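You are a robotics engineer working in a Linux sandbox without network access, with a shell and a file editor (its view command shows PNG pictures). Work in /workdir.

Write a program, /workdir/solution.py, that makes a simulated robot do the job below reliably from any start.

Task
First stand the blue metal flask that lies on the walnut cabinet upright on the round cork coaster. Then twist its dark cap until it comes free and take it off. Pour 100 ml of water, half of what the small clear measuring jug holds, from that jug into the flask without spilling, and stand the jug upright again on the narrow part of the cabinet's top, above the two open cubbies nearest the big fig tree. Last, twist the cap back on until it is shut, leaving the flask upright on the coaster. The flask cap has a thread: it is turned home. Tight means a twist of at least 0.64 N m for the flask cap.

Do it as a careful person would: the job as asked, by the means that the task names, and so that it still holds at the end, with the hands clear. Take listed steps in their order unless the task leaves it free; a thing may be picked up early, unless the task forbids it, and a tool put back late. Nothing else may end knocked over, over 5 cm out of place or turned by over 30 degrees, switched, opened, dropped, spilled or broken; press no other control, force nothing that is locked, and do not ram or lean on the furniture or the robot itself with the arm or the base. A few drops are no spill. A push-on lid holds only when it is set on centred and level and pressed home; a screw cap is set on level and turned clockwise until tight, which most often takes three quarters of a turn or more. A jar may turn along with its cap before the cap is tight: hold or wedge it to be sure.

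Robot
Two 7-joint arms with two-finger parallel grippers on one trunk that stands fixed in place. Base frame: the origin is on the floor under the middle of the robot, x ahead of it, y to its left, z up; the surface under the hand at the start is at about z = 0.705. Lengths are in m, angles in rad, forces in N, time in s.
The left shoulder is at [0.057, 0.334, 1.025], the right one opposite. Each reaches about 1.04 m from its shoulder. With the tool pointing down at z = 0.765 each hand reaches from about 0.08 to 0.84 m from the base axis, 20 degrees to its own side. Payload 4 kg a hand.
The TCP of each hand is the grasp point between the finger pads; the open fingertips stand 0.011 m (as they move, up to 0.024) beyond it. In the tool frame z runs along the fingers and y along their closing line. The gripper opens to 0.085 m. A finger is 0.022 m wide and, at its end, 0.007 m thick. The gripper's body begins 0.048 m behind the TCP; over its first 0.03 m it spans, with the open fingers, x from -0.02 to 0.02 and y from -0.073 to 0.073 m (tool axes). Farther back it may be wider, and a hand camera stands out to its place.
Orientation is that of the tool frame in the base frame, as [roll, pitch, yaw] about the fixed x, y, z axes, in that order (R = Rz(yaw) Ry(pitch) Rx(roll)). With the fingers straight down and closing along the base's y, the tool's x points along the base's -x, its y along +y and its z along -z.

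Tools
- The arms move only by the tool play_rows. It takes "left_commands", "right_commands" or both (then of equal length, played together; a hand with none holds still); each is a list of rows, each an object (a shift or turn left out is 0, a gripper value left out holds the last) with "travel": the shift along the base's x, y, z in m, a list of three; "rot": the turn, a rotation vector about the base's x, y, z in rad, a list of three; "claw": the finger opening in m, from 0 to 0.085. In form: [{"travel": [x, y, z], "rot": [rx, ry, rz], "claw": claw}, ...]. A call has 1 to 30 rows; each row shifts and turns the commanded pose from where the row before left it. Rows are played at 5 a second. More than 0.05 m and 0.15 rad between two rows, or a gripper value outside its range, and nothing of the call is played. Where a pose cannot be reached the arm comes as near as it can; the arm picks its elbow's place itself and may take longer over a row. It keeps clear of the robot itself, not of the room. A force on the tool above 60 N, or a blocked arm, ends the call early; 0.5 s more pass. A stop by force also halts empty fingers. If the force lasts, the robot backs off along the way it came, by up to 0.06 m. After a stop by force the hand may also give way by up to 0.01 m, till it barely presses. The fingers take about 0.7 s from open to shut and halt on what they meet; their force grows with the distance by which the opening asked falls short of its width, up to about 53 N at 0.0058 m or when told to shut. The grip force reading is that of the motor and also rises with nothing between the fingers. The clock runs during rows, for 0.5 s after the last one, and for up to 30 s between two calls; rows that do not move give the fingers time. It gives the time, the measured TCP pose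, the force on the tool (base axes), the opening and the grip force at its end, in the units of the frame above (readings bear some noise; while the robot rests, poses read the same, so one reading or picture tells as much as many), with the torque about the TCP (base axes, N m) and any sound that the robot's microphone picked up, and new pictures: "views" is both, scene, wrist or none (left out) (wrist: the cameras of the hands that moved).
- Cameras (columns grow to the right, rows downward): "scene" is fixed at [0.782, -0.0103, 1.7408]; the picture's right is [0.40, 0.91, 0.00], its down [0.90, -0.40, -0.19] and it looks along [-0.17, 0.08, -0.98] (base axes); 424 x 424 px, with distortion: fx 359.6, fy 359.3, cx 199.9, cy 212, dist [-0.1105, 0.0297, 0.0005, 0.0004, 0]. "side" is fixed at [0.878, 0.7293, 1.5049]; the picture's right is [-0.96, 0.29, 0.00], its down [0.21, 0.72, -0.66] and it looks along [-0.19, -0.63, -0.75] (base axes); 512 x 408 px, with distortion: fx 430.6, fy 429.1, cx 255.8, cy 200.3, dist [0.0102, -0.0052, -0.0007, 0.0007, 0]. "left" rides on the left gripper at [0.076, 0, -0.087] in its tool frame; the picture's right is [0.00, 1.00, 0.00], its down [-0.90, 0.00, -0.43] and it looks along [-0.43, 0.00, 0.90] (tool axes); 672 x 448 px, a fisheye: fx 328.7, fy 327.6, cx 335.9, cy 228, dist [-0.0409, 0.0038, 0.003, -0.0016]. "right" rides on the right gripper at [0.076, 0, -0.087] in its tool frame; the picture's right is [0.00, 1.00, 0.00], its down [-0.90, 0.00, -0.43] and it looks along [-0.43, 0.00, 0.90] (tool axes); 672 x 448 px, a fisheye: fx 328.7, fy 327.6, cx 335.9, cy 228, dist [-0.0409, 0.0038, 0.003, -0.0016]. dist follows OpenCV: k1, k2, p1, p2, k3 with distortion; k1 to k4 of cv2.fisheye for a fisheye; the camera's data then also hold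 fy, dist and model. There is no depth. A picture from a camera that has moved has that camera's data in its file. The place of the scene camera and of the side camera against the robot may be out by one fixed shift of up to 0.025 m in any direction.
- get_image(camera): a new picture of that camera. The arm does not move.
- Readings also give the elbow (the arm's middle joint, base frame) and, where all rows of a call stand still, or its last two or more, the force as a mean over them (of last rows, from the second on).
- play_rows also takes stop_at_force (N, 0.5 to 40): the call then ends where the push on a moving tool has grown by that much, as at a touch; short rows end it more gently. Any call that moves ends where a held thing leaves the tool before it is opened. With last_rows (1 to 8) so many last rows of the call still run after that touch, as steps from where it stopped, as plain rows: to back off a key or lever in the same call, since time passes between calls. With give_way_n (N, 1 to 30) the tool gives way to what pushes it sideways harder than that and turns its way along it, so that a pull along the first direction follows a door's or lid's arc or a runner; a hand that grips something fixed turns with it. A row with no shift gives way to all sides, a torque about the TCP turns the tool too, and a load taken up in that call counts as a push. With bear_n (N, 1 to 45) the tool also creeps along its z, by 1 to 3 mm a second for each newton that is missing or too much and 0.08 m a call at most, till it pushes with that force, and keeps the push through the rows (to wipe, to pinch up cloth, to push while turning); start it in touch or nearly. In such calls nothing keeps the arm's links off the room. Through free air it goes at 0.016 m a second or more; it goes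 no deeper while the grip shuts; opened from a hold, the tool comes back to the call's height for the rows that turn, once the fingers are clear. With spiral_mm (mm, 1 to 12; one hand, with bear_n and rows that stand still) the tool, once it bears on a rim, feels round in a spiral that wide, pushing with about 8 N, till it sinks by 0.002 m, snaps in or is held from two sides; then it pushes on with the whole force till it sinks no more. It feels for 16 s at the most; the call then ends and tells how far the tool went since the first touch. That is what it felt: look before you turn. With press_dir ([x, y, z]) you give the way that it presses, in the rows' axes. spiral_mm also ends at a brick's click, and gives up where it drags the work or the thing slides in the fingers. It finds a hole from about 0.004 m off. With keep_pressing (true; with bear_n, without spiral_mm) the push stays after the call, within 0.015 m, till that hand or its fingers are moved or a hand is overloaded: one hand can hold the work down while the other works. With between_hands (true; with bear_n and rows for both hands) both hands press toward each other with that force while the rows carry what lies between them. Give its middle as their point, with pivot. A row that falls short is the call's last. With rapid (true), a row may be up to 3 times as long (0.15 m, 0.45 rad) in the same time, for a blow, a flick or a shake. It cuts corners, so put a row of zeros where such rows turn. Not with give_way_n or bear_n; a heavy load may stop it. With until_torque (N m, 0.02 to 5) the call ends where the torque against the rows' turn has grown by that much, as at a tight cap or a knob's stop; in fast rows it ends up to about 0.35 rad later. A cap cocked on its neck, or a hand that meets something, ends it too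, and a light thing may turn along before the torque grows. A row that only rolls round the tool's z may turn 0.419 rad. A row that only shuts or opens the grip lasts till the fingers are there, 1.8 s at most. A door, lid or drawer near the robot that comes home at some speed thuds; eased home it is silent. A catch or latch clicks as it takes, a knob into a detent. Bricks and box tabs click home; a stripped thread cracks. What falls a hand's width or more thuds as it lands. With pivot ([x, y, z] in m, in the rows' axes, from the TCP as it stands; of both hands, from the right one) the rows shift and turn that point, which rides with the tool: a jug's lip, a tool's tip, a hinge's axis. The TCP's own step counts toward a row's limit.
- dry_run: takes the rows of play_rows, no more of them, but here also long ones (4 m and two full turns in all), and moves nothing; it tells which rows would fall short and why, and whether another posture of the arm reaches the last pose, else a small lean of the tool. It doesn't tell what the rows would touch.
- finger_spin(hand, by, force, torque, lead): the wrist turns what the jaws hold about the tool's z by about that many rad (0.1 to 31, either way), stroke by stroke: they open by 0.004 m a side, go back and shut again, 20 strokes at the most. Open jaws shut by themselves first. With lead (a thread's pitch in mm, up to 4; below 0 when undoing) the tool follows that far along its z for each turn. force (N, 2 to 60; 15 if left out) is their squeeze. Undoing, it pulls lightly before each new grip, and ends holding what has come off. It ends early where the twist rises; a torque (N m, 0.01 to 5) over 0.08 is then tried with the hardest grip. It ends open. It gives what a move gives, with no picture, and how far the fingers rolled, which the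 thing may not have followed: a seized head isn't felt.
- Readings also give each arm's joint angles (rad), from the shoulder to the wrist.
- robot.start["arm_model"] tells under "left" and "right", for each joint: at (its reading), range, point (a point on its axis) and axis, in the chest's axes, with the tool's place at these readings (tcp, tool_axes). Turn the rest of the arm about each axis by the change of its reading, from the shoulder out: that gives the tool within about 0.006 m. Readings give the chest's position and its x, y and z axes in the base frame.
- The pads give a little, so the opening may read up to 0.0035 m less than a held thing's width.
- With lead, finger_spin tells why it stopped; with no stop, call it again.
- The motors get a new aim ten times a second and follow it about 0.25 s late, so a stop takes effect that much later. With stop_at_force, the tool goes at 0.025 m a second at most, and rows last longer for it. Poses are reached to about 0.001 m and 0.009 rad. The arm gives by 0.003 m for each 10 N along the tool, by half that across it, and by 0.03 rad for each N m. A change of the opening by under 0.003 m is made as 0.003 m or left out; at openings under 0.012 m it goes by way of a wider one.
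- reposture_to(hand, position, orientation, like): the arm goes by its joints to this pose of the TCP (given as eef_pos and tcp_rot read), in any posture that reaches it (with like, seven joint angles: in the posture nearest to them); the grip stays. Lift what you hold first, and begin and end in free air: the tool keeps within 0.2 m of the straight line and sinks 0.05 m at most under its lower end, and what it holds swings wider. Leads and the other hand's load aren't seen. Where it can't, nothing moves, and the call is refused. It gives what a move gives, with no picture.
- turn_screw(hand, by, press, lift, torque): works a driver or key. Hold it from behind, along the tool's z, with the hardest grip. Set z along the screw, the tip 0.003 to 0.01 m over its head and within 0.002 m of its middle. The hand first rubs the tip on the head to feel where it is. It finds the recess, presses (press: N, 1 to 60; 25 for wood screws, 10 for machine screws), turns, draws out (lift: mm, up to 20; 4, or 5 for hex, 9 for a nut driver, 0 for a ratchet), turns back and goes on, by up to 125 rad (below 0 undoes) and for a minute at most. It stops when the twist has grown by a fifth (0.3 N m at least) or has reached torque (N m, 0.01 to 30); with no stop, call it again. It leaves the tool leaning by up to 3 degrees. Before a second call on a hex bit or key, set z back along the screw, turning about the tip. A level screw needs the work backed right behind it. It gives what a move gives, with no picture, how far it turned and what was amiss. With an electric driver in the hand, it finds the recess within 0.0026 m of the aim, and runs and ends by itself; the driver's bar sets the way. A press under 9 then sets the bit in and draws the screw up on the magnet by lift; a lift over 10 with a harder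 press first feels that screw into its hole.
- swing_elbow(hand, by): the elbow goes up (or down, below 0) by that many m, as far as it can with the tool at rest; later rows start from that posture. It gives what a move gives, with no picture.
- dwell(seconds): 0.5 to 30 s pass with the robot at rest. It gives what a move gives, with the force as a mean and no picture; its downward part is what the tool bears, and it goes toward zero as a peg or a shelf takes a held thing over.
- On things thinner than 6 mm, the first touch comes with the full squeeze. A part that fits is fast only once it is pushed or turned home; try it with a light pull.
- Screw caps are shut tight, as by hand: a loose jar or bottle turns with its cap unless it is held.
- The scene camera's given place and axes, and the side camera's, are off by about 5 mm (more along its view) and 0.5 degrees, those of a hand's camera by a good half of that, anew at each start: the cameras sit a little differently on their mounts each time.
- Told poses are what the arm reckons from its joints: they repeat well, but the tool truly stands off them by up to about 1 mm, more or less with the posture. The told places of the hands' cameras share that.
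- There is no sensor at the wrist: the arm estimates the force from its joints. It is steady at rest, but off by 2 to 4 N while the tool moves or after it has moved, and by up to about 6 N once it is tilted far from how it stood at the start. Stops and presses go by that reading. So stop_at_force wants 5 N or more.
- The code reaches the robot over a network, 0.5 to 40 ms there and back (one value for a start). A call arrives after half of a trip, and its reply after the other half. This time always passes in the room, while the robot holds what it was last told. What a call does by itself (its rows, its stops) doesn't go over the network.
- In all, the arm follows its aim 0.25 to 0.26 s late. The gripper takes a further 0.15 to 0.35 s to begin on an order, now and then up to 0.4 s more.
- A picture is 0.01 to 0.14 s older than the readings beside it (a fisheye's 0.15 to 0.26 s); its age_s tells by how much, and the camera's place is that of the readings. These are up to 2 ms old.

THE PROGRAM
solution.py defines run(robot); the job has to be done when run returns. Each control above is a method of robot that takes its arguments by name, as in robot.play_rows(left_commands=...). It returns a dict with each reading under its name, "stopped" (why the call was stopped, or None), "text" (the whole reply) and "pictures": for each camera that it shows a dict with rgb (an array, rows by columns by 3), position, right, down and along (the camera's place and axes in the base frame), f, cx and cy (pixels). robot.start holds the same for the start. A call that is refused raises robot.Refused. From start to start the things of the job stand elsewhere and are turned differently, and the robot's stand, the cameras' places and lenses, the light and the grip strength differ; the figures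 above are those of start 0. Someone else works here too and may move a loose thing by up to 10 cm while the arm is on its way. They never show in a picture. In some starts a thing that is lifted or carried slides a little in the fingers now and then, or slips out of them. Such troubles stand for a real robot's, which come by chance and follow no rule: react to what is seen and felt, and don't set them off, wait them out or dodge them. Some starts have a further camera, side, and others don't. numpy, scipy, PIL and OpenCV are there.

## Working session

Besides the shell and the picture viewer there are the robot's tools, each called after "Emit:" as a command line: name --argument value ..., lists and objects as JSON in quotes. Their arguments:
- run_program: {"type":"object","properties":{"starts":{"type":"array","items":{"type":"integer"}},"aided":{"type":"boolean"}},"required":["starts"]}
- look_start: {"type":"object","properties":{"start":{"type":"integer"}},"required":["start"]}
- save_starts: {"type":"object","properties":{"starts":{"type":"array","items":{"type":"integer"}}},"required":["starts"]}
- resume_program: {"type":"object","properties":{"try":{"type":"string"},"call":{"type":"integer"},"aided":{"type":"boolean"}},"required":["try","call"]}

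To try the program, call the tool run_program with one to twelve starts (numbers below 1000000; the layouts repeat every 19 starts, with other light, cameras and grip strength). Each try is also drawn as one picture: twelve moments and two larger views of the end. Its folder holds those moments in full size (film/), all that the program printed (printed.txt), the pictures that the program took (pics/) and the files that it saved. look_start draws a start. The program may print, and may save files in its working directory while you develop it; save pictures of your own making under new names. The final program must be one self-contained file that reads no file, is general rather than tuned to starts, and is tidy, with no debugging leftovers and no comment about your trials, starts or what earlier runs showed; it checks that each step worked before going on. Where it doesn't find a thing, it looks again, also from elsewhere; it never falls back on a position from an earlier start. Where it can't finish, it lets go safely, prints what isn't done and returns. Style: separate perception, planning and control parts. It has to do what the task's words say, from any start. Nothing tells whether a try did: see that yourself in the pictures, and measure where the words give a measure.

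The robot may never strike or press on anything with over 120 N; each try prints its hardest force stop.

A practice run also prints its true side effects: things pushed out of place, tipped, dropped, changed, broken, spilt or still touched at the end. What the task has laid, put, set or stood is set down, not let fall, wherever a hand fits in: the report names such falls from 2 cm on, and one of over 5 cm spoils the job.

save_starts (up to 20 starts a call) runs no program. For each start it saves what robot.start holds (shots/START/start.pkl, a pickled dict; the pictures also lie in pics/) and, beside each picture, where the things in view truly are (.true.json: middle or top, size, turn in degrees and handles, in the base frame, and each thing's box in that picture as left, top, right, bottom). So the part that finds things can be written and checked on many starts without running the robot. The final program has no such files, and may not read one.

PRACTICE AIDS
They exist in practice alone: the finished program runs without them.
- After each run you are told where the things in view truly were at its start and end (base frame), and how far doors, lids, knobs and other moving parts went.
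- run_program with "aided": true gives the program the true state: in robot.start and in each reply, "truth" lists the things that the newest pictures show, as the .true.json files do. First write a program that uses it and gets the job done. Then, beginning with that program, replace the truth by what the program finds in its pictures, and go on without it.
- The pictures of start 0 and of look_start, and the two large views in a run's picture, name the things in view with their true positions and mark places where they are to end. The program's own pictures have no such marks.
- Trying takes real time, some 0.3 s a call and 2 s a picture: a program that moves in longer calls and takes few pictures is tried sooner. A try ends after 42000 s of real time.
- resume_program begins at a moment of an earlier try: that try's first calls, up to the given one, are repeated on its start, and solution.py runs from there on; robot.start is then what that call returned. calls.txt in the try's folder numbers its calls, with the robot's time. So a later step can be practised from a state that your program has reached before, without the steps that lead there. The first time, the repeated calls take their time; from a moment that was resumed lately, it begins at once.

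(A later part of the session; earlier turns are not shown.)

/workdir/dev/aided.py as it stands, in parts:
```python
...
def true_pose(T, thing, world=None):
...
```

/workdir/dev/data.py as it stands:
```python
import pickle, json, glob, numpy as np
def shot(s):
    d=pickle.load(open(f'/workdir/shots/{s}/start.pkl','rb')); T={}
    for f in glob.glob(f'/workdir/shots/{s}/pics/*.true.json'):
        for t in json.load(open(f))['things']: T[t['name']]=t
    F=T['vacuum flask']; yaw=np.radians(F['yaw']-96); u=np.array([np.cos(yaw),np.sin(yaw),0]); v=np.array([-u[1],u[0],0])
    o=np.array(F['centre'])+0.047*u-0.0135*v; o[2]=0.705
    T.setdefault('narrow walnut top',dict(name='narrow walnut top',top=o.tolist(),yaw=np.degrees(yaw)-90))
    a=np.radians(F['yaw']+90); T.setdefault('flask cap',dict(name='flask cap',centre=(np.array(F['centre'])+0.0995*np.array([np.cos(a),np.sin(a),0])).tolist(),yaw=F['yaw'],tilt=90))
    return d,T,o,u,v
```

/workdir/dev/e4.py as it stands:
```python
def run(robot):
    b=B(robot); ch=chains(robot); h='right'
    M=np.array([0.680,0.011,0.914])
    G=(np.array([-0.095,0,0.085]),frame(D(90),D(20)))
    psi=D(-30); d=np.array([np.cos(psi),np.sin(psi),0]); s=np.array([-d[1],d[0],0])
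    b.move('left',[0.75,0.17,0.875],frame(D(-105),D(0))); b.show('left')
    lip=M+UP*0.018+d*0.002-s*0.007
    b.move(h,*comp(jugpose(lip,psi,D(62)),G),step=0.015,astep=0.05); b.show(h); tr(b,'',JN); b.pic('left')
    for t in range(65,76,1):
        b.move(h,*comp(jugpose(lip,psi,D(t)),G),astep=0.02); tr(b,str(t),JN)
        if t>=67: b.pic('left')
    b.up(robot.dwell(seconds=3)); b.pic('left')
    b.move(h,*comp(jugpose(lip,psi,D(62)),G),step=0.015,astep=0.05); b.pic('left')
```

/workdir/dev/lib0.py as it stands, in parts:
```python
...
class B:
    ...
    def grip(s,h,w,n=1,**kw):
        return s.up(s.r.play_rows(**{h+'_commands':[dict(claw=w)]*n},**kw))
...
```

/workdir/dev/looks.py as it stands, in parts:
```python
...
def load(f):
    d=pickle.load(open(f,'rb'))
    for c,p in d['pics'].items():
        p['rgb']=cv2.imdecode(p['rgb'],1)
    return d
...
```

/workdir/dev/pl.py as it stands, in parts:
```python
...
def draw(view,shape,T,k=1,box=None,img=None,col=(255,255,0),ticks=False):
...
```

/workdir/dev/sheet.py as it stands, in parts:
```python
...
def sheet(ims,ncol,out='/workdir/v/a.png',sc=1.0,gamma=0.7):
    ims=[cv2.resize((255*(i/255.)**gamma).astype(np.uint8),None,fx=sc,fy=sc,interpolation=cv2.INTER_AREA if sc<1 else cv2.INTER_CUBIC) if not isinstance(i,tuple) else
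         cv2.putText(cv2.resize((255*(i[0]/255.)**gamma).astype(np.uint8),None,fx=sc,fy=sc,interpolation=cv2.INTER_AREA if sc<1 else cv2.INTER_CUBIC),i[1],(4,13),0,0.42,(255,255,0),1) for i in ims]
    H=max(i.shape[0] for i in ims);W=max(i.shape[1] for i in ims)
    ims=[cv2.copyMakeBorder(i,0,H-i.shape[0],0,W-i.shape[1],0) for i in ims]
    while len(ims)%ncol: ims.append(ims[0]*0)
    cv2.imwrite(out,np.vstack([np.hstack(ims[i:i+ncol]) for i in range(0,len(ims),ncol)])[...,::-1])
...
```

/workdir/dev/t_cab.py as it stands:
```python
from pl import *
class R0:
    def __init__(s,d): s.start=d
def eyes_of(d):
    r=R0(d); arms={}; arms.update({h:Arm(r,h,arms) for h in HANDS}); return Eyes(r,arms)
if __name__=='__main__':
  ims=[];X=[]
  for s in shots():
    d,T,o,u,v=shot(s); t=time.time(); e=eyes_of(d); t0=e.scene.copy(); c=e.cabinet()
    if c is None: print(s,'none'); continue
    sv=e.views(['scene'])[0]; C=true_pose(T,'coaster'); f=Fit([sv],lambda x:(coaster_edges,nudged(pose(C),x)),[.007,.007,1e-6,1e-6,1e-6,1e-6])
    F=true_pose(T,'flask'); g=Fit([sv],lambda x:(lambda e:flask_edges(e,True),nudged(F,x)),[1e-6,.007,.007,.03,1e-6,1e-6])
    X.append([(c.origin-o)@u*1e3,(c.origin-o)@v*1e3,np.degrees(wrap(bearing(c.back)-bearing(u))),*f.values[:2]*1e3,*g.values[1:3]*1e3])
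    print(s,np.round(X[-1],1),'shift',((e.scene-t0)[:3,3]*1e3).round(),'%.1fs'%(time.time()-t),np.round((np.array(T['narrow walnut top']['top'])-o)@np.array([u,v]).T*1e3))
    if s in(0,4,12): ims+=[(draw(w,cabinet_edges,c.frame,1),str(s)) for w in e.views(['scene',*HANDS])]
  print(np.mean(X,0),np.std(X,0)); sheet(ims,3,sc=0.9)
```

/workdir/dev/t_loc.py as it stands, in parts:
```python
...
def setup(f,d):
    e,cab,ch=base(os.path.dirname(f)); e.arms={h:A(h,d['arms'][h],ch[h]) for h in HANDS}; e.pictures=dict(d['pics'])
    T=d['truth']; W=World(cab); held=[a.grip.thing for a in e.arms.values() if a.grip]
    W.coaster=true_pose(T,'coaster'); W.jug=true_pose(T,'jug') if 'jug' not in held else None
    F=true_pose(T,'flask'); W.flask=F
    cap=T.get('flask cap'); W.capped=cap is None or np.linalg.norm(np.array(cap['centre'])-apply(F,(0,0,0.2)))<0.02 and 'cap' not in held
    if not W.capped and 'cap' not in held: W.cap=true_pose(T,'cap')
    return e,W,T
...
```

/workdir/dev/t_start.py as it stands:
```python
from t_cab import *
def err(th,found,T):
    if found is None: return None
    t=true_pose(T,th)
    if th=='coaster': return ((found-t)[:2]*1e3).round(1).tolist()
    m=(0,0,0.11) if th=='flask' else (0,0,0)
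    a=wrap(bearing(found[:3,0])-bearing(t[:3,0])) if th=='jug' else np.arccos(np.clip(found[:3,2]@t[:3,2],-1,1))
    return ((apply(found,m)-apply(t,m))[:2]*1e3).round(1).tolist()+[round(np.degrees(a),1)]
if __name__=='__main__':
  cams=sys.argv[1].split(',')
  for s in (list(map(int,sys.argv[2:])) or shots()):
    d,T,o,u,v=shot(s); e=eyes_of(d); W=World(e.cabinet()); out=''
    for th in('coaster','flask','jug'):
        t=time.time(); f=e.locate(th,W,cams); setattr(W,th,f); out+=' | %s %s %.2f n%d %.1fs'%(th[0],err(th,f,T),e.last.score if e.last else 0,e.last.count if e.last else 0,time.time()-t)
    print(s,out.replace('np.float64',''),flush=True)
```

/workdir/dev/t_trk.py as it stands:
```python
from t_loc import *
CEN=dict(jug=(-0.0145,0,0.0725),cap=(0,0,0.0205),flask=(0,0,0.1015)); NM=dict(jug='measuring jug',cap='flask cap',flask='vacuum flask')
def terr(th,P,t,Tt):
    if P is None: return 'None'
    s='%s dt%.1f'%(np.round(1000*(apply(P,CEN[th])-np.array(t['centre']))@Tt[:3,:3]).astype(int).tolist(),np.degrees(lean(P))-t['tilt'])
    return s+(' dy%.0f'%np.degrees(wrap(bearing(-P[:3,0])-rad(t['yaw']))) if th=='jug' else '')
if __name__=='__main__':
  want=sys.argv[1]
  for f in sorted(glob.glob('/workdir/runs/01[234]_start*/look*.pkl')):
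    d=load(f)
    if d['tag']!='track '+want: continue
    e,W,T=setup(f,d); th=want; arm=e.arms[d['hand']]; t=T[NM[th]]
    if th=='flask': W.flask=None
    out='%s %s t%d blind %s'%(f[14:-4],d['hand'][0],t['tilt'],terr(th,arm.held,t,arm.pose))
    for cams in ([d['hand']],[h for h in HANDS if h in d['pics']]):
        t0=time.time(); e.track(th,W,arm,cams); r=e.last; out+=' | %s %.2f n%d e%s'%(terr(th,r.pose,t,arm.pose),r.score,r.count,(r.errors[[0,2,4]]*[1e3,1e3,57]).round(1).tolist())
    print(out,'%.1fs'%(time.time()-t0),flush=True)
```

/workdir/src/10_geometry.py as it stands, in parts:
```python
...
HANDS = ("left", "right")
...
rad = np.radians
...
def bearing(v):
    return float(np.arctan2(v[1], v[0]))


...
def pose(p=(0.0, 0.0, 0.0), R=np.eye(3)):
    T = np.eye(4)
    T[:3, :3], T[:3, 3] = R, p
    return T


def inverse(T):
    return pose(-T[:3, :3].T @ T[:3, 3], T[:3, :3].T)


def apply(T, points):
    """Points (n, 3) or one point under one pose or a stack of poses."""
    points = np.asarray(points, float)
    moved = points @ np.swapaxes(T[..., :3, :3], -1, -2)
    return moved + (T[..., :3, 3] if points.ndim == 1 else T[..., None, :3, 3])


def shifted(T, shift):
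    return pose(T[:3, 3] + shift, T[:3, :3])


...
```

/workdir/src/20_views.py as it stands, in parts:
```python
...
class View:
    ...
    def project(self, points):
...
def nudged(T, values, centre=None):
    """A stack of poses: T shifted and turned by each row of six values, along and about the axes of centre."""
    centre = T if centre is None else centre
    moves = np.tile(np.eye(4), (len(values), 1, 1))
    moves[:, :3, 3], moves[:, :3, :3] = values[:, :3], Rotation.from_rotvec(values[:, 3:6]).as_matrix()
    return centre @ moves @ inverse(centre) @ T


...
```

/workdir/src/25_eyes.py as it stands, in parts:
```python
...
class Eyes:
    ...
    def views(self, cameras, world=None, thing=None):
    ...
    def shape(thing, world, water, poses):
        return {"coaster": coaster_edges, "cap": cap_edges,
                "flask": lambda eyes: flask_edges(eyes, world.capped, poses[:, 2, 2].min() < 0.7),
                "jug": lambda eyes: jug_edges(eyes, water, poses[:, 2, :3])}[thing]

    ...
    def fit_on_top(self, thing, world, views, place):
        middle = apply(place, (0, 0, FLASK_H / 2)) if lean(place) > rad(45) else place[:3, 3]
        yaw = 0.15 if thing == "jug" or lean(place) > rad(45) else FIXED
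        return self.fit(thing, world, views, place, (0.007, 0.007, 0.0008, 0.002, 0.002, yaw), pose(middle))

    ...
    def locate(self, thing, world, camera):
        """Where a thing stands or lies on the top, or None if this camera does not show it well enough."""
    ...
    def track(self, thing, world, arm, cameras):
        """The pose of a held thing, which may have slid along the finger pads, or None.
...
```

```bash
cd /workdir/dev && cat > t_v3.py <<'E'
from t_trk import *
ims=[]
for a,sw in (('013_start51/look004',12.6),('012_start21/look024',5.9),('012_start21/look021',2.5)):
    f='/workdir/runs/%s.pkl'%a; d=load(f); e,W,T=setup(f,d); arm=e.arms[d['hand']]; th=arm.grip.thing; t=T[NM[th]]
    if th=='flask': W.flask=None
    cams=[h for h in HANDS if h in d['pics']]; vs=e.views(cams,W,th); R=[]
    for sg in (1,-1):
        P=nudged(arm.held,np.array([[0,0,0,0,sg*rad(sw),0]]),arm.pose)[0]; P=shifted(P,np.array(t['centre'])-apply(P,CEN[th]))
        r=e.fit(th,W,vs,P,(0.002,0.001,0.002,0.01,0.02,0.01),arm.pose); R.append(r); print(a,sg,'%.2f n%d ev %.1f'%(r.score,r.count,r.evidence),r.values,'slide',apply(inverse(arm.pose)@r.pose@arm.grip.tool,(0,0,0)))
    r=max(R,key=lambda r:r.evidence); e.track(th,W,arm,cams); g=e.last; print('found ev',g.evidence)
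    for x in (r,g):
      for v in vs: ims.append((draw(v,e.shape(th,W,np.array([0.03]),x.pose[None]),x.pose,k=3 if v.rgb.shape[0]<200 else 1),a))
sheet([(cv2.resize(i,(672,448)),n) for i,n in ims],4,sc=0.7)
E
OMP_NUM_THREADS=1 python3 t_v3.py
```

```text
013_start51/look004 1 0.31 n174 ev 5.1 [-0.0046  0.0003  0.0004 -0.0008  0.0017 -0.0014  0.    ] slide [-0.0065 -0.002   0.0037]
013_start51/look004 -1 0.06 n176 ev -41.1 [-0.0005  0.0001 -0.002  -0.0001 -0.0102 -0.0004  0.    ] slide [ 0.0032 -0.0022  0.0171]
found ev 20.73901598947457
012_start21/look024 1 0.49 n32 ev 11.0 [ 0.0001  0.0003  0.0006  0.      0.0001 -0.0004  0.    ] slide [-0.0142 -0.0005 -0.0007]
012_start21/look024 -1 0.50 n33 ev 11.6 [-0.0017  0.0003 -0.0008  0.0003  0.0003 -0.0002  0.    ] slide [-0.0157 -0.0004 -0.0017]
found ev 10.792950006506723
012_start21/look021 1 0.42 n46 ev 9.8 [ 0.0007  0.0004  0.0003  0.0003 -0.0006 -0.0002  0.    ] slide [-0.0082 -0.0001 -0.0016]
012_start21/look021 -1 0.39 n46 ev 8.3 [ 0.0001  0.0004 -0.0003  0.0002 -0.0002 -0.0002  0.    ] slide [-0.0087 -0.0002 -0.0021]
found ev 11.897916150643375
```

View /workdir/v/a.png

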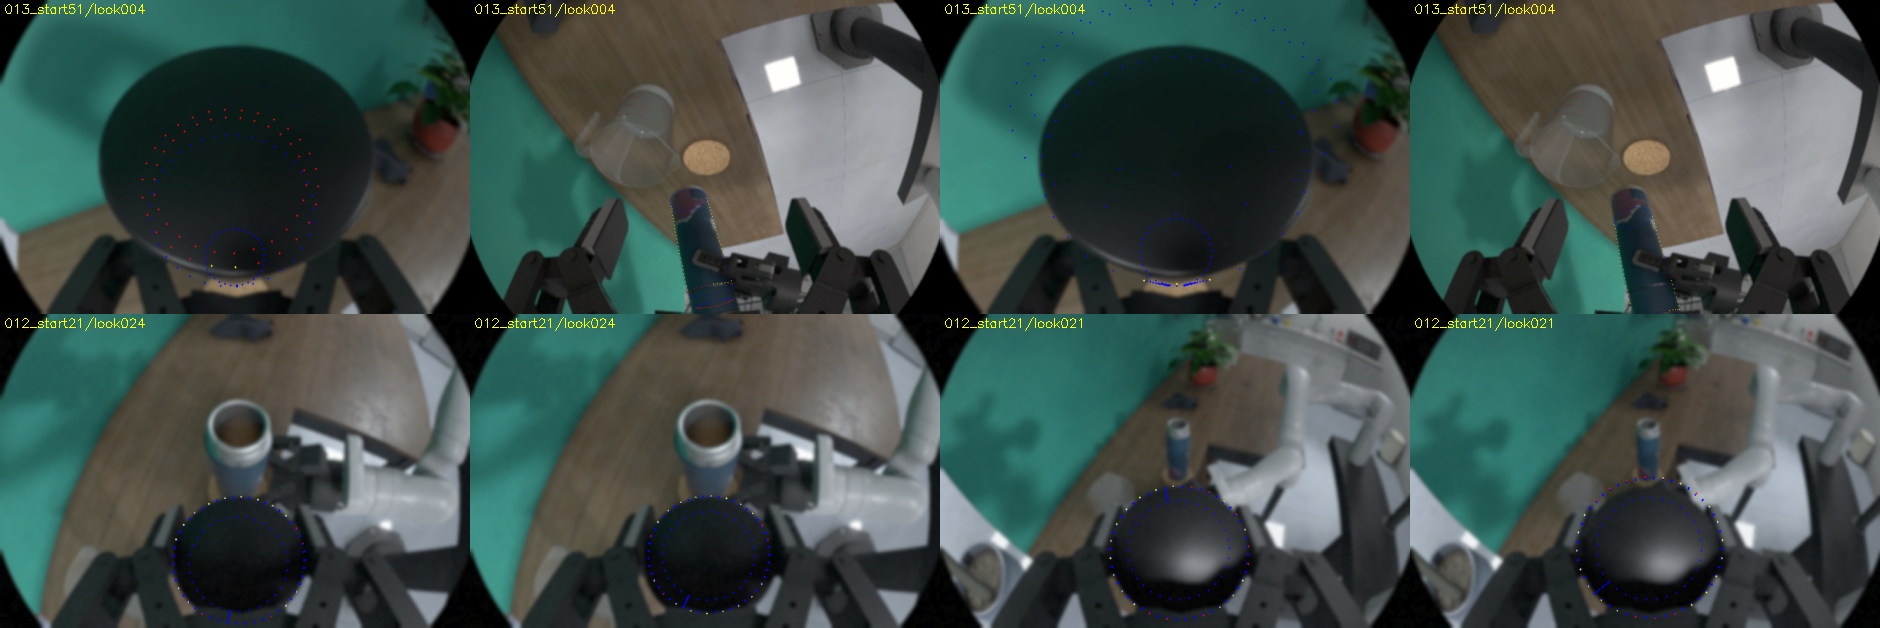

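```bash
cd /workdir/dev && sed -i "s/np.linalg.norm(np.array(cap\['centre'\])-apply(F,(0,0,0.2)))<0.02/np.linalg.norm(np.array(cap['centre'])-T['vacuum flask']['centre'])<0.11/" t_loc.py && cat > t_w.py <<'E'
from t_trk import *
ims=[]
for f in sorted(glob.glob('/workdir/runs/01[234]_start*/look*.pkl'),key=lambda f:(f.split('start')[1][:2],f)):
    d=load(f)
    if d['tag']!='locate jug' or len(d['pics'])>1: continue
    e,W,T=setup(f,d); cam=list(d['pics'])[0]; vs=e.views([cam],W,'jug'); r=e.fit_on_top('jug',W,vs,true_pose(T,'jug'))
    c=apply(inverse(r.pose),vs[0].place[:3,3]); 
    print(f[14:-4],'elev %.0f az %.0f d %.2f'%(np.degrees(np.arctan2(c[2]-0.03,np.hypot(*c[:2]))),np.degrees(bearing(c)),np.linalg.norm(c)),'water %.1f +- %.1f dz %.1f'%(30+r.values[6]*1e3,r.errors[6]*1e3,r.values[2]*1e3))
    if len(ims)<12 and c[2]<0.25:
        v=vs[0]; P=v.project(apply(r.pose,(0,0,0.02))).astype(int); im=draw(v,e.shape('jug',W,np.array([0.03+r.values[6]]),r.pose[None]),r.pose,k=3); 
        x0,y0=np.clip(P*3-[240,200],0,None); ims.append((np.clip(im[y0:y0+400,x0:x0+480]*1.3,0,255).astype(np.uint8),f[14:-4]))
sheet(ims,4)
E
OMP_NUM_THREADS=1 python3 t_w.py; python3 t_trk.py flask | grep start51
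```

```text
012_start19/look001 elev 60 az 177 d 0.37 water 35.4 +- 1.3 dz 0.9
012_start19/look012 elev 59 az 178 d 0.34 water 34.1 +- 1.3 dz -0.8
012_start19/look014 elev 46 az 122 d 0.29 water 30.5 +- 0.8 dz 1.0
012_start19/look020 elev 46 az 121 d 0.29 water 29.0 +- 0.8 dz 0.7
012_start21/look001 elev 69 az -102 d 0.38 water 34.9 +- 1.2 dz -1.1
012_start21/look002 elev 47 az -122 d 0.29 water 30.9 +- 1.0 dz -0.0
012_start21/look014 elev 47 az -122 d 0.29 water 32.6 +- 0.8 dz 0.1
012_start21/look020 elev 46 az -121 d 0.30 water 31.1 +- 0.8 dz 0.2
012_start24/look001 elev 60 az -63 d 0.37 water 32.9 +- 0.9 dz -1.4
012_start24/look012 elev 47 az -123 d 0.29 water 33.5 +- 0.9 dz 0.0
012_start24/look018 elev 46 az -123 d 0.29 water 30.8 +- 0.8 dz 0.2
014_start24/look001 elev 60 az -63 d 0.37 water 32.9 +- 1.0 dz -1.1
014_start24/look002 elev 47 az -124 d 0.29 water 33.3 +- 0.9 dz -0.1
013_start39/look001 elev 59 az 25 d 0.37 water 34.2 +- 1.0 dz 1.2
013_start42/look001 elev 69 az -161 d 0.37 water 34.3 +- 1.1 dz -1.5
013_start42/look002 elev 59 az -179 d 0.34 water 33.5 +- 0.8 dz -0.1
013_start42/look019 elev 47 az 123 d 0.29 water 31.0 +- 0.8 dz -0.2
013_start42/look025 elev 46 az 122 d 0.29 water 30.3 +- 0.8 dz 0.5
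014_start43/look001 elev 60 az -63 d 0.36 water 33.5 +- 1.0 dz 0.6
014_start43/look002 elev 46 az -122 d 0.28 water 33.0 +- 0.9 dz 0.6
013_start47/look001 elev 68 az -2 d 0.38 water 34.8 +- 1.1 dz -0.7
013_start48/look001 elev 68 az -10 d 0.37 water 35.0 +- 1.2 dz -1.5
013_start50/look001 elev 68 az -103 d 0.37 water 35.1 +- 1.2 dz -0.1
013_start50/look016 elev 47 az -121 d 0.28 water 30.2 +- 1.0 dz 0.3
013_start50/look022 elev 46 az -119 d 0.29 water 31.3 +- 0.8 dz 1.9
013_start51/look001 elev 69 az 37 d 0.37 water 33.4 +- 1.2 dz 0.3
013_start53/look001 elev 69 az 133 d 0.37 water 34.8 +- 1.3 dz -1.0
013_start53/look013 elev 76 az -147 d 0.33 water 35.4 +- 2.5 dz -0.8
013_start53/look015 elev 46 az 124 d 0.29 water 30.8 +- 0.7 dz -0.1
013_start53/look021 elev 46 az 121 d 0.29 water 31.0 +- 0.8 dz 0.0
013_start56/look001 elev 68 az 111 d 0.37 water 35.0 +- 1.1 dz 0.4
013_start56/look013 elev 46 az 122 d 0.29 water 31.2 +- 0.8 dz 1.4
014_start56/look001 elev 68 az 111 d 0.37 water 34.7 +- 1.1 dz -0.2
014_start56/look002 elev 47 az 122 d 0.29 water 31.4 +- 0.9 dz 0.0
013_start51/look004 l t13 blind [-2, 2, -11] dt-12.6 | [0, 2, 0] dt-0.7 0.74 n113 e[0.2, 0.3, 0.2] | [-1, 2, -2] dt-0.9 0.65 n136 e[0.2, 0.2, 0.2] 1.2s
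```

View /workdir/v/a.png

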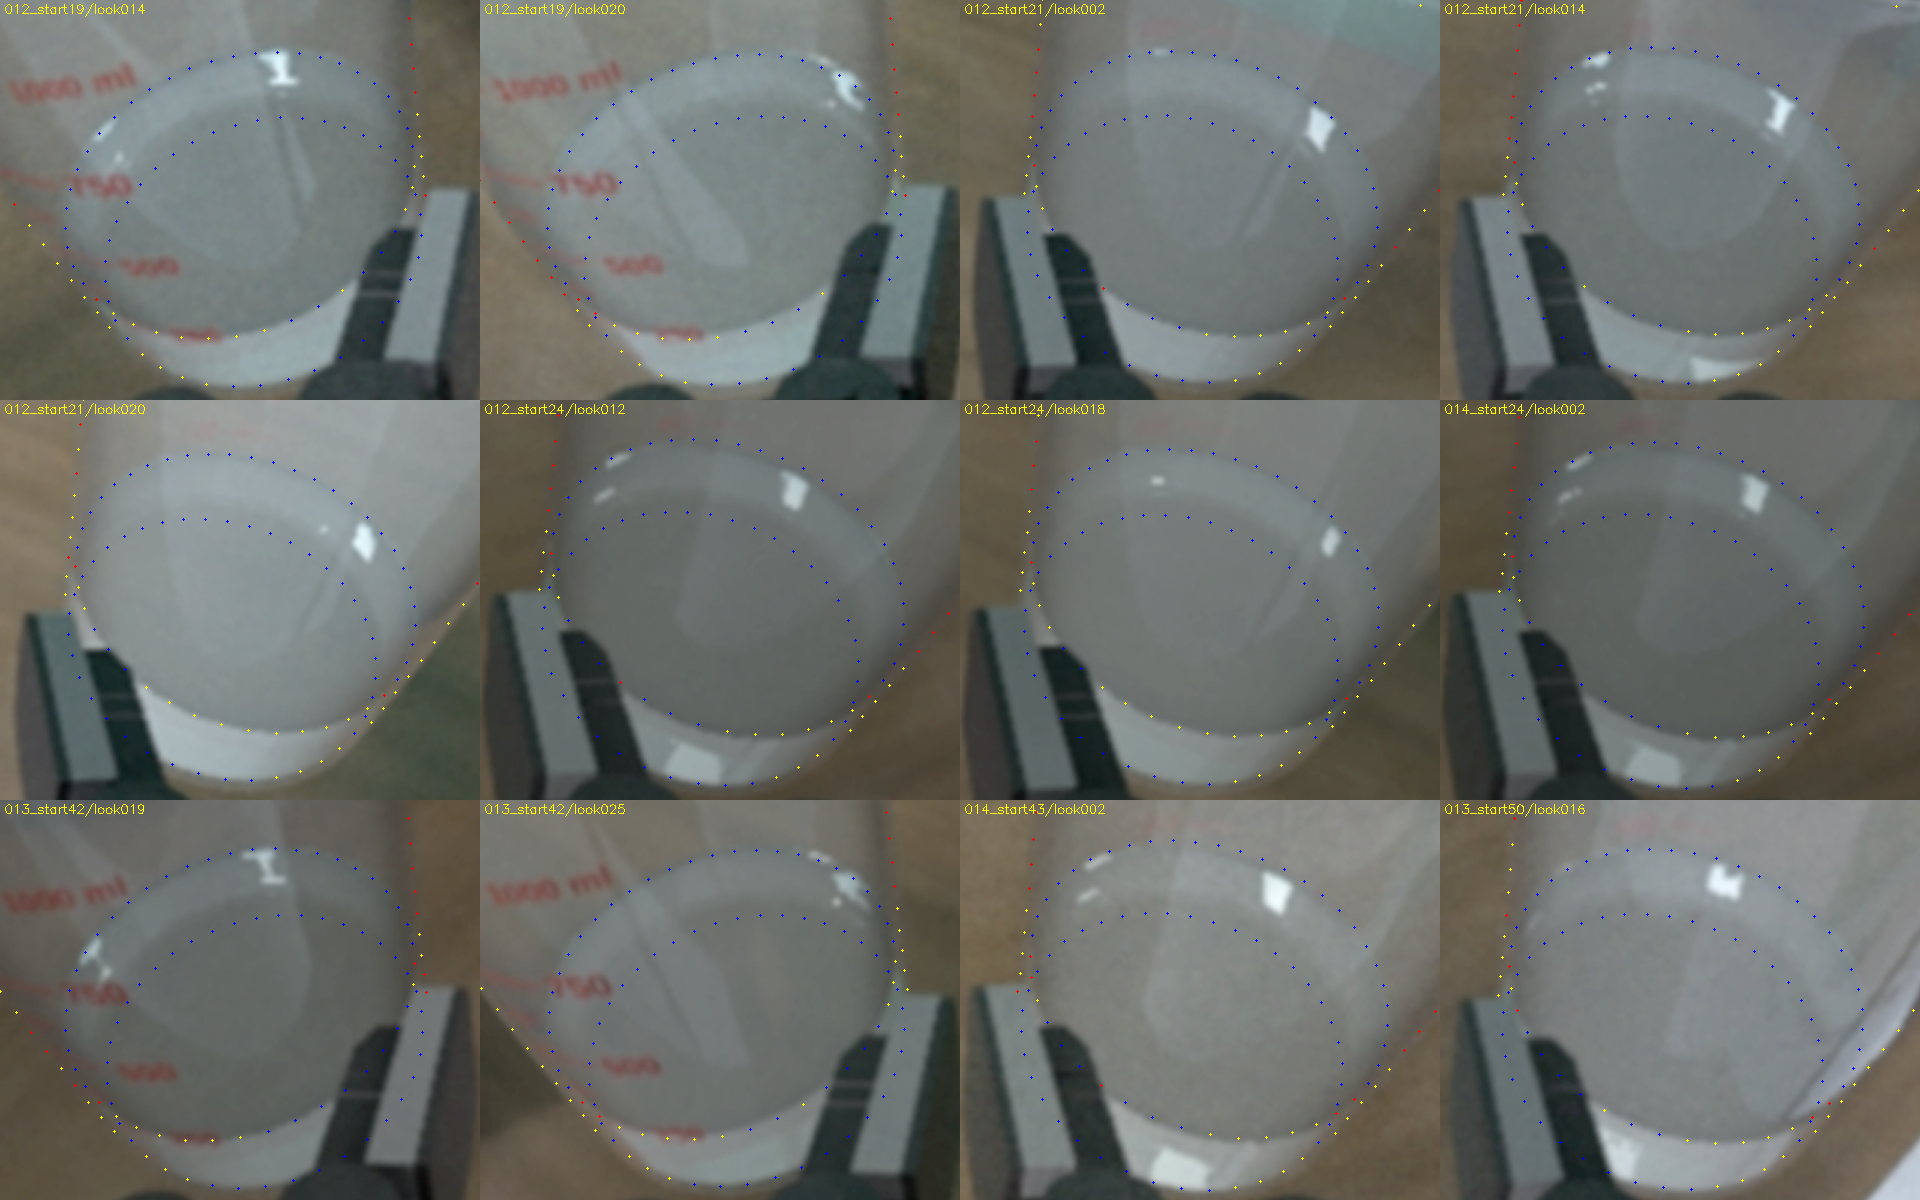

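```bash
cd /workdir
grep -hv '^  #\|^  look\|^pull\|^stroke' runs/01[34]_start*/printed.txt | cut -c1-260 | head -70; python3 dev/torque.py | awk '{print $1,$2,"tg",$4,"dF",$8,"lag",$16,"w",$18,"rel",7+$16-$18}' | awk 'NR%2' | head -60
```

```text
turned 400.0
open_flask: the left hand did not get where it should: stopped in row 6 (left hand): the arm was blocked; the commanded pose is now the measured one
open_flask: the left hand finds no way
open_flask: the left hand finds no way
Stopped: the left hand finds no way. Not done: take off its cap; pour 100 ml into it; stand the jug on the narrow top; shut the flask.
real 272 s
real 0 s
Traceback (most recent call last):
  File "solution.py", line 1350, in run
    try: _run(Spy(robot))
         ~~~~^^^^^^^^^^^^
  File "solution.py", line 1282, in run
    job.run()
    ~~~~~~~^^
  File "solution.py", line 902, in run
    self.survey()
    ~~~~~~~~~~~^^
  File "solution.py", line 1047, in survey
    self.world = World(self.eyes.cabinet())
                       ~~~~~~~~~~~~~~~~~^^
  File "solution.py", line 1338, in cabinet
    T=s.robot.truth; t=T['narrow walnut top']; o=np.array(t['top']); u=level(rad(t['yaw']+90))
                       ~^^^^^^^^^^^^^^^^^^^^^
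KeyError: 'narrow walnut top'
stand_flask: the flask does not stand on the coaster
open_flask: the right arm could not change its posture: it found no way there; nothing moved
turned 500.00000000000006
shut_flask: the left arm could not change its posture: it found no way there; nothing moved
shut_flask: the left hand cannot reach the cap
shut_flask: the left hand cannot reach the cap
Stopped: the left hand cannot reach the cap. Not done: shut the flask.
real 682 s
real 0 s
Traceback (most recent call last):
  File "solution.py", line 1350, in run
    try: _run(Spy(robot))
         ~~~~^^^^^^^^^^^^
  File "solution.py", line 1282, in run
    job.run()
    ~~~~~~~^^
  File "solution.py", line 902, in run
    self.survey()
    ~~~~~~~~~~~^^
  File "solution.py", line 1047, in survey
    self.world = World(self.eyes.cabinet())
                       ~~~~~~~~~~~~~~~~~^^
  File "solution.py", line 1338, in cabinet
    T=s.robot.truth; t=T['narrow walnut top']; o=np.array(t['top']); u=level(rad(t['yaw']+90))
                       ~^^^^^^^^^^^^^^^^^^^^^
KeyError: 'narrow walnut top'
real 0 s
Traceback (most recent call last):
  File "solution.py", line 1350, in run
    try: _run(Spy(robot))
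         ~~~~^^^^^^^^^^^^
  File "solution.py", line 1282, in run
    job.run()
    ~~~~~~~^^
012_start19 l tg 19.5 dF -11.4 lag -2.2 w 4.4 rel 0.4
012_start19 l tg 19.4 dF -9.6 lag -1.3 w 4.2 rel 1.5
012_start21 l tg 27.5 dF -9.4 lag -3.3 w 2.8 rel 0.9
012_start21 l tg 27.5 dF -9.5 lag -2.8 w 2.3 rel 1.9
012_start21 l tg 27.5 dF -1.0 lag 2.2 w 0.0 rel 9.2
012_start24 l tg 29.6 dF -8.2 lag -2.2 w 3.0 rel 1.8
012_start24 l tg 29.5 dF -6.6 lag -1.6 w 3.6 rel 1.8
013_start39 l tg 30.1 dF -5.2 lag -6.5 w 0.3 rel 0.2
013_start39 l tg 30.0 dF -3.1 lag -7.7 w 0.0 rel -0.7
013_start42 l tg 30.0 dF -6.3 lag -6.1 w 0.2 rel 0.7
013_start42 l tg 30.0 dF -2.8 lag 1.5 w -0.1 rel 8.6
013_start48 l tg 31.2 dF -4.0 lag -6.2 w 0.1 rel 0.7
013_start50 r tg 27.3 dF -10.5 lag -3.7 w 1.1 rel 2.2
013_start50 r tg 27.2 dF -12.2 lag -2.4 w 1.7 rel 2.9
013_start53 l tg 29.2 dF -8.6 lag -3.6 w 1.8 rel 1.6
013_start53 l tg 29.2 dF -9.1 lag -3.5 w 1.4 rel 2.1
013_start53 l tg 29.2 dF -0.5 lag 1.9 w -0.1 rel 9
013_start56 l tg 27.4 dF -10.4 lag -3.4 w 1.6 rel 2
013_start56 l tg 27.4 dF -8.9 lag -2.2 w 2.5 rel 2.3
```

```bash
cd /workdir && grep -B6 -A3 "found no way\|finds no way" runs/013_start42/printed.txt runs/013_start50/printed.txt | cut -c1-330 | head -60; ls runs/013_start42; cat runs/013_start42/calls.txt | tail -5 | cut -c1-400
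```

```text
runs/013_start42/printed.txt-  #45 t96.4 play l n5 [0.7979, -0.1766, 0.851] o0.0632 F[3.3, 3.1, 1.3] M[-0.24, 0.3, -0.6] q[0.18, 1.45, -1.05, 1.18, -0.34, -0.62, 1.32] | HELD flask d[1, 0, 1] dt0 | flask[0.799, -0.177, 0.813] y-116 t0 cap[0.798, -0.177, 0.912] y-116 t0
runs/013_start42/printed.txt-  #46 t97.5 play l n1 [0.798, -0.1767, 0.8492] o0.0853 F[3.3, 3.1, -1.7] M[-0.52, -0.02, -0.71] q[0.18, 1.45, -1.05, 1.18, -0.33, -0.62, 1.31] | flask[0.799, -0.177, 0.812] y-115 t0 cap[0.799, -0.177, 0.912] y-115 t0
runs/013_start42/printed.txt-  #47 t100.1 play l n10 [0.7198, -0.1229, 0.8832] o0.0853 F[2.8, 2.5, 0.2] M[-0.22, 0.04, -0.56] q[0.04, 1.35, -1.1, 1.6, -0.3, -0.86, 1.25] |
runs/013_start42/printed.txt-  look 11 locate flask ['left']
runs/013_start42/printed.txt-  #49 t102.9 play l n8 [0.7457, 0.1023, 0.9783] o0.0853 F[3.5, 2.9, 0.2] M[-0.49, 0.07, -0.7] q[-0.47, 1.28, -1.15, 1.02, -0.12, 0.92, 1.5] |
runs/013_start42/printed.txt-  #50 t106.6 play r n5 [0.6125, -0.4091, 1.0997] o0.0500 F[-1.9, -0.9, -2.0] M[0.24, -0.13, -0.34] q[-1.21, 1.48, -2.05, 1.47, 0.8, 1.11, 0.68] |
runs/013_start42/printed.txt:open_flask: the right arm could not change its posture: it found no way there; nothing moved
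runs/013_start42/printed.txt-  #51 t110.6 play r n5 [0.4936, -0.3916, 1.1791] o0.0500 F[-1.2, -1.8, 1.8] M[-0.02, 0.26, -0.25] q[-1.42, 1.37, -2.23, 1.68, 0.68, 1.13, 0.49] |
runs/013_start42/printed.txt-  #52 t115.0 repo r n0 [0.6457, -0.147, 1.1104] o0.0500 F[-1.8, 0.1, 1.4] M[0.03, 0.18, -0.31] q[-0.93, 1.28, -1.56, 1.95, 0.4, -0.12, 0.59] |
runs/013_start42/printed.txt-  #53 t119.3 repo r n0 [0.6737, -0.2031, 0.9116] o0.0500 F[-1.2, 1.1, 2.4] M[-0.03, 0.42, -0.22] q[-0.41, 1.18, -0.88, 2.24, -0.01, -1.39, 0.81] |
--
runs/013_start42/printed.txt-  #171 t330.5 play r n1 [0.7096, -0.2216, 0.792] o0.0853 F[-1.6, 0.9, 2.0] M[-0.1, 0.16, -0.11] q[-0.1, 1.22, -0.04, 1.97, 0.55, -1.38, 0.05] |
runs/013_start42/printed.txt-  look 29 locate flask ['right']
runs/013_start42/printed.txt-  #173 t333.1 play r n10 [0.7967, -0.1782, 0.7702] o0.0853 F[-0.8, -0.8, 2.5] M[-0.03, 0.33, 0.02] q[-0.01, 1.29, -0.06, 1.65, 0.48, -1.15, -0.04] |
runs/013_start42/printed.txt-  #174 t335.0 play r n1 [0.7964, -0.1778, 0.7701] o0.0649 F[-1.0, 0.0, 2.8] M[-0.01, 0.34, -0.13] q[-0.01, 1.29, -0.06, 1.65, 0.48, -1.16, -0.04] | flask[0.797, -0.178, 0.813] y-105 t0
runs/013_start42/printed.txt-  #175 t337.8 play l n6 [0.7285, 0.2238, 0.9511] o0.0656 F[4.4, 2.6, -1.9] M[-0.6, 0.27, -0.67] q[-0.26, 0.88, -0.07, 1.24, 2.11, -1.13, -1.19] | HELD cap d[-1, 0, 2] dt0 | cap[0.729, 0.223, 0.945] y22 t0
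runs/013_start42/printed.txt-  #176 t341.5 repo l n0 [0.8576, 0.0377, 1.0011] o0.0656 F[3.2, 2.5, 0.1] M[-0.32, 0.24, -0.7] q[-0.2, 1.07, -0.72, 1.22, 1.66, -0.29, -0.59] | HELD cap d[-1, 0, 1] dt0 | flask[0.797, -0.179, 0.813] y-105 t0 cap[0.86, 0.037, 0.996] y40 t23
runs/013_start42/printed.txt:shut_flask: the left arm could not change its posture: it found no way there; nothing moved
runs/013_start42/printed.txt-  look 30 locate cap ['scene', 'right', 'left', 'side']
runs/013_start42/printed.txt-shut_flask: the left hand cannot reach the cap
runs/013_start42/printed.txt-  look 31 locate cap ['scene', 'right', 'left', 'side']
--
runs/013_start50/printed.txt-  #181 t395.3 play r n1 [0.6657, 0.0546, 0.9158] o0.0655 F[-3.1, -1.2, 2.9] M[-0.39, 0.01, -0.17] q[0.1, 1.09, -0.27, 0.93, 2.35, -1.18, -1.32] | flask[0.665, 0.056, 0.807] y-174 t0 cap[0.665, 0.056, 0.906] y-25 t0
runs/013_start50/printed.txt-  #182 t396.6 play r n20 [0.6653, 0.0544, 0.9157] o0.0655 F[-1.8, -1.6, 1.7] M[0.0, -0.16, -0.47] STOP stopped in row 3 (right hand): the torque grew by the amount asked; the commanded pose is now the measured one q[0.08, 1.0, -0.3, 1.14, 2.28, -0.96, -1.31] | HELD cap d[-3, 0, 4] dt0 | flask[0.665, 
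runs/013_start50/printed.txt-stroke stopped in row 3 (right hand): the torque grew by the amount asked; the commanded pose is now the measured one 457.5144658236479 -0.29999999999999993 0.37 [-1.8 -1.6  1.7]
runs/013_start50/printed.txt-  #183 t397.7 play r n1 [0.6654, 0.0544, 0.9157] o0.0853 F[-1.2, -1.0, 0.5] M[0.0, -0.24, -0.31] q[0.08, 1.01, -0.3, 1.13, 2.29, -0.97, -1.31] | flask[0.664, 0.056, 0.807] y-179 t0 cap[0.665, 0.056, 0.906] y-34 t0
runs/013_start50/printed.txt-  #184 t401.5 play r n11 [0.6657, 0.0549, 0.9108] o0.0853 F[0.8, 1.3, 2.0] M[-0.05, 0.46, -0.21] q[1.27, 0.91, 0.83, 1.69, -0.11, -0.04, -0.69] | flask[0.665, 0.056, 0.807] y-179 t0
runs/013_start50/printed.txt-  #185 t404.0 play r n10 [0.5843, 0.0439, 0.9676] o0.0853 F[1.1, 1.3, -0.1] M[0.08, 0.21, -0.3] q[1.53, 0.76, 1.02, 1.87, -0.12, 0.02, -0.68] |
runs/013_start50/printed.txt:shut_flask: the right hand finds no way
runs/013_start50/printed.txt-  look 30 locate cap ['scene', 'right', 'left', 'side']
runs/013_start50/printed.txt-shut_flask: the right hand cannot reach the cap
runs/013_start50/printed.txt-  look 31 locate cap ['scene', 'right', 'left', 'side']
calls.txt
film
film.png
look000.pkl
look001.pkl
look002.pkl
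look003.pkl
look004.pkl
look005.pkl
look006.pkl
look007.pkl
look008.pkl
look009.pkl
look010.pkl
look011.pkl
look012.pkl
look013.pkl
look014.pkl
look015.pkl
look016.pkl
look017.pkl
look018.pkl
look019.pkl
look020.pkl
look021.pkl
look022.pkl
look023.pkl
look024.pkl
look025.pkl
look026.pkl
look027.pkl
look028.pkl
look029.pkl
look030.pkl
look031.pkl
pics
printed.txt
solution.py
180 341.7 s get_image
181 343.6 s get_image
182 343.6 s get_image
183 343.7 s get_image
184 343.7 s get_image
```

```bash
cd /workdir && grep -h "^set on\|^turned" runs/01[23]*/printed.txt | cut -c1-200; grep -h "^stroke" runs/012_start19/printed.txt runs/013_start53/printed.txt | cut -c1-220; grep -n "tilt\|rows\|play" dev/e4.py | head -30; cp -r src src_bak6
```

```text
turned 450.0
set on None [-0.6  3.2  8.9] 0.0009000000000001229
turned 540.0
set on stopped in row 6 (left hand): the force on the tool changed by as much as was asked; the commanded pose now lies on the row's line, as far along as the tool got [-0.1  0.1 -0.7] 0.0248000000000
turned 490.00000000000006
set on None [ 2.  -1.1  3.9] 0.0019555555555555992
turned 400.0
turned 500.00000000000006
turned 175.0
turned 175.0
turned 540.0
set on None [-1.3 -1.3  6.2] -0.0007000000000000339
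turned 540.0
set on stopped in row 8 (left hand): the force on the tool changed by as much as was asked; the commanded pose now lies on the row's line, as far along as the tool got [ 1.8 -0.9  0. ] 0.0187000000000
turned 540.0
stroke None 90.31324063512794 0.18000000000000002 0.22000000000000003 [1.5 2.6 6.9]
stroke None 180.1243073634717 0.19 -0.16000000000000003 [1.  2.8 2.6]
stroke None 269.9003848248094 0.03 -0.22999999999999998 [ 1.2 -0.9  2.4]
stroke None 359.69242424909896 0.39 -0.16000000000000003 [0.6 1.8 1. ]
stroke stopped in row 19 (left hand): the torque grew by the amount asked; the commanded pose is now the measured one 440.4050722560323 0.16999999999999998 0.41000000000000003 [0.6 0.5 1.3]
stroke None 89.68489521226458 -0.04999999999999999 -0.030000000000000006 [ 0.7 -2.1  4.8]
stroke None 179.47877226579763 0.01999999999999999 0.12000000000000001 [-0.7  0.   4.3]
stroke None 269.31951089879277 -0.020000000000000018 0.14 [0.1 0.4 2.3]
stroke None 359.12838513224585 0.32 -0.19 [-0.4  0.5  3.6]
stroke None 448.4551027429169 0.16 -0.23 [0.2 0.8 3.6]
stroke stopped in row 5 (left hand): the torque grew by the amount asked; the commanded pose is now the measured one 466.85992235161865 0.15 0.07999999999999999 [ 1.3 -1.3  3.3]
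```

```bash
cd /workdir && python3 - <<'E'
import numpy as np
from scipy.optimize import brentq
z=np.linspace(0.0038,0.145,400); r=0.0497+(0.0583-0.0497)/0.145*z-0.0019
def V(t,lipx=0.0705,head=0):
    x=np.clip((lipx+((z-0.145)*np.cos(t)-head)/np.sin(t))/r,-1,1)
    return np.trapezoid(r*r*(np.arccos(x)-x*np.sqrt(1-x*x)),z)*1e6
for d in range(60,84,2): print(d,[round(V(np.radians(d),l,h)) for l,h in((0.0705,0),(0.0705,0.003),(0.0705,0.006),(0.0564,0),(0.064,0))])
E
grep -n "" runs/009_start0/printed.txt | cut -c1-200 | tail -30; tail -22 runs/009_start0/calls.txt
```

```text
60 [237, 271, 307, 389, 302]
62 [198, 230, 264, 346, 261]
64 [163, 192, 224, 305, 222]
66 [130, 157, 186, 265, 186]
68 [100, 124, 151, 228, 152]
70 [73, 95, 119, 192, 120]
72 [50, 68, 90, 159, 91]
74 [31, 46, 64, 128, 66]
76 [16, 27, 42, 99, 43]
78 [5, 12, 23, 72, 25]
80 [0, 3, 9, 49, 11]
82 [0, 0, 1, 29, 2]
1: t 170.7 left [0.7341, 0.2159, 0.9329] [2.651, -1.567, -1.171] F [2.4, 1.2, 4.6] M [0.31, -0.03, -0.24] open 0.0655 53.1 q [-0.297, 1.714, -1.616, 0.101, 0.105, 1.854, 1.714] None
2: t 171.8 right [0.5648, 0.07, 1.0506] [-1.747, -0.457, -0.132] F [-3.0, 1.1, -3.9] M [0.09, -0.02, -0.04] open 0.0097 52.9 q [0.037, 0.707, -0.279, 1.812, 1.377, -1.031, -1.689] None
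3:  T  g jug [0.592, 0.06, 0.975] y153.0 t64;
4:  T 65 g jug [0.595, 0.058, 0.979] y153.0 t67;
5:  T 66 g jug [0.594, 0.058, 0.981] y153.0 t68;
6:  T 67 g jug [0.595, 0.056, 0.983] y152.0 t69;
7:  T 68 g jug [0.595, 0.06, 0.984] y157.0 t70;
8:  T 69 g jug [0.595, 0.059, 0.985] y157.0 t71;
9:  T 70 g jug [0.597, 0.059, 0.988] y157.0 t72;
10:  T 71 g jug [0.597, 0.058, 0.989] y158.0 t73;
11:  T 72 g jug [0.597, 0.059, 0.991] y159.0 t74;
12:  T 73 g jug [0.599, 0.058, 0.992] y159.0 t75;
13:  T 74 g jug [0.599, 0.057, 0.994] y159.0 t76;
14:  T 75 g jug [0.601, 0.057, 0.994] y161.0 t77;
107 175.2 s play_rows
108 175.2 s get_image
109 176.2 s play_rows
110 176.2 s get_image
111 176.9 s play_rows
112 176.9 s get_image
113 177.6 s play_rows
114 177.7 s get_image
115 178.6 s play_rows
116 178.6 s get_image
117 179.3 s play_rows
118 179.4 s get_image
119 180.1 s play_rows
120 180.1 s get_image
121 181.1 s play_rows
122 181.1 s get_image
123 181.8 s play_rows
124 181.8 s get_image
125 185.4 s dwell
126 185.4 s get_image
127 186.9 s play_rows
128 186.9 s get_image
```

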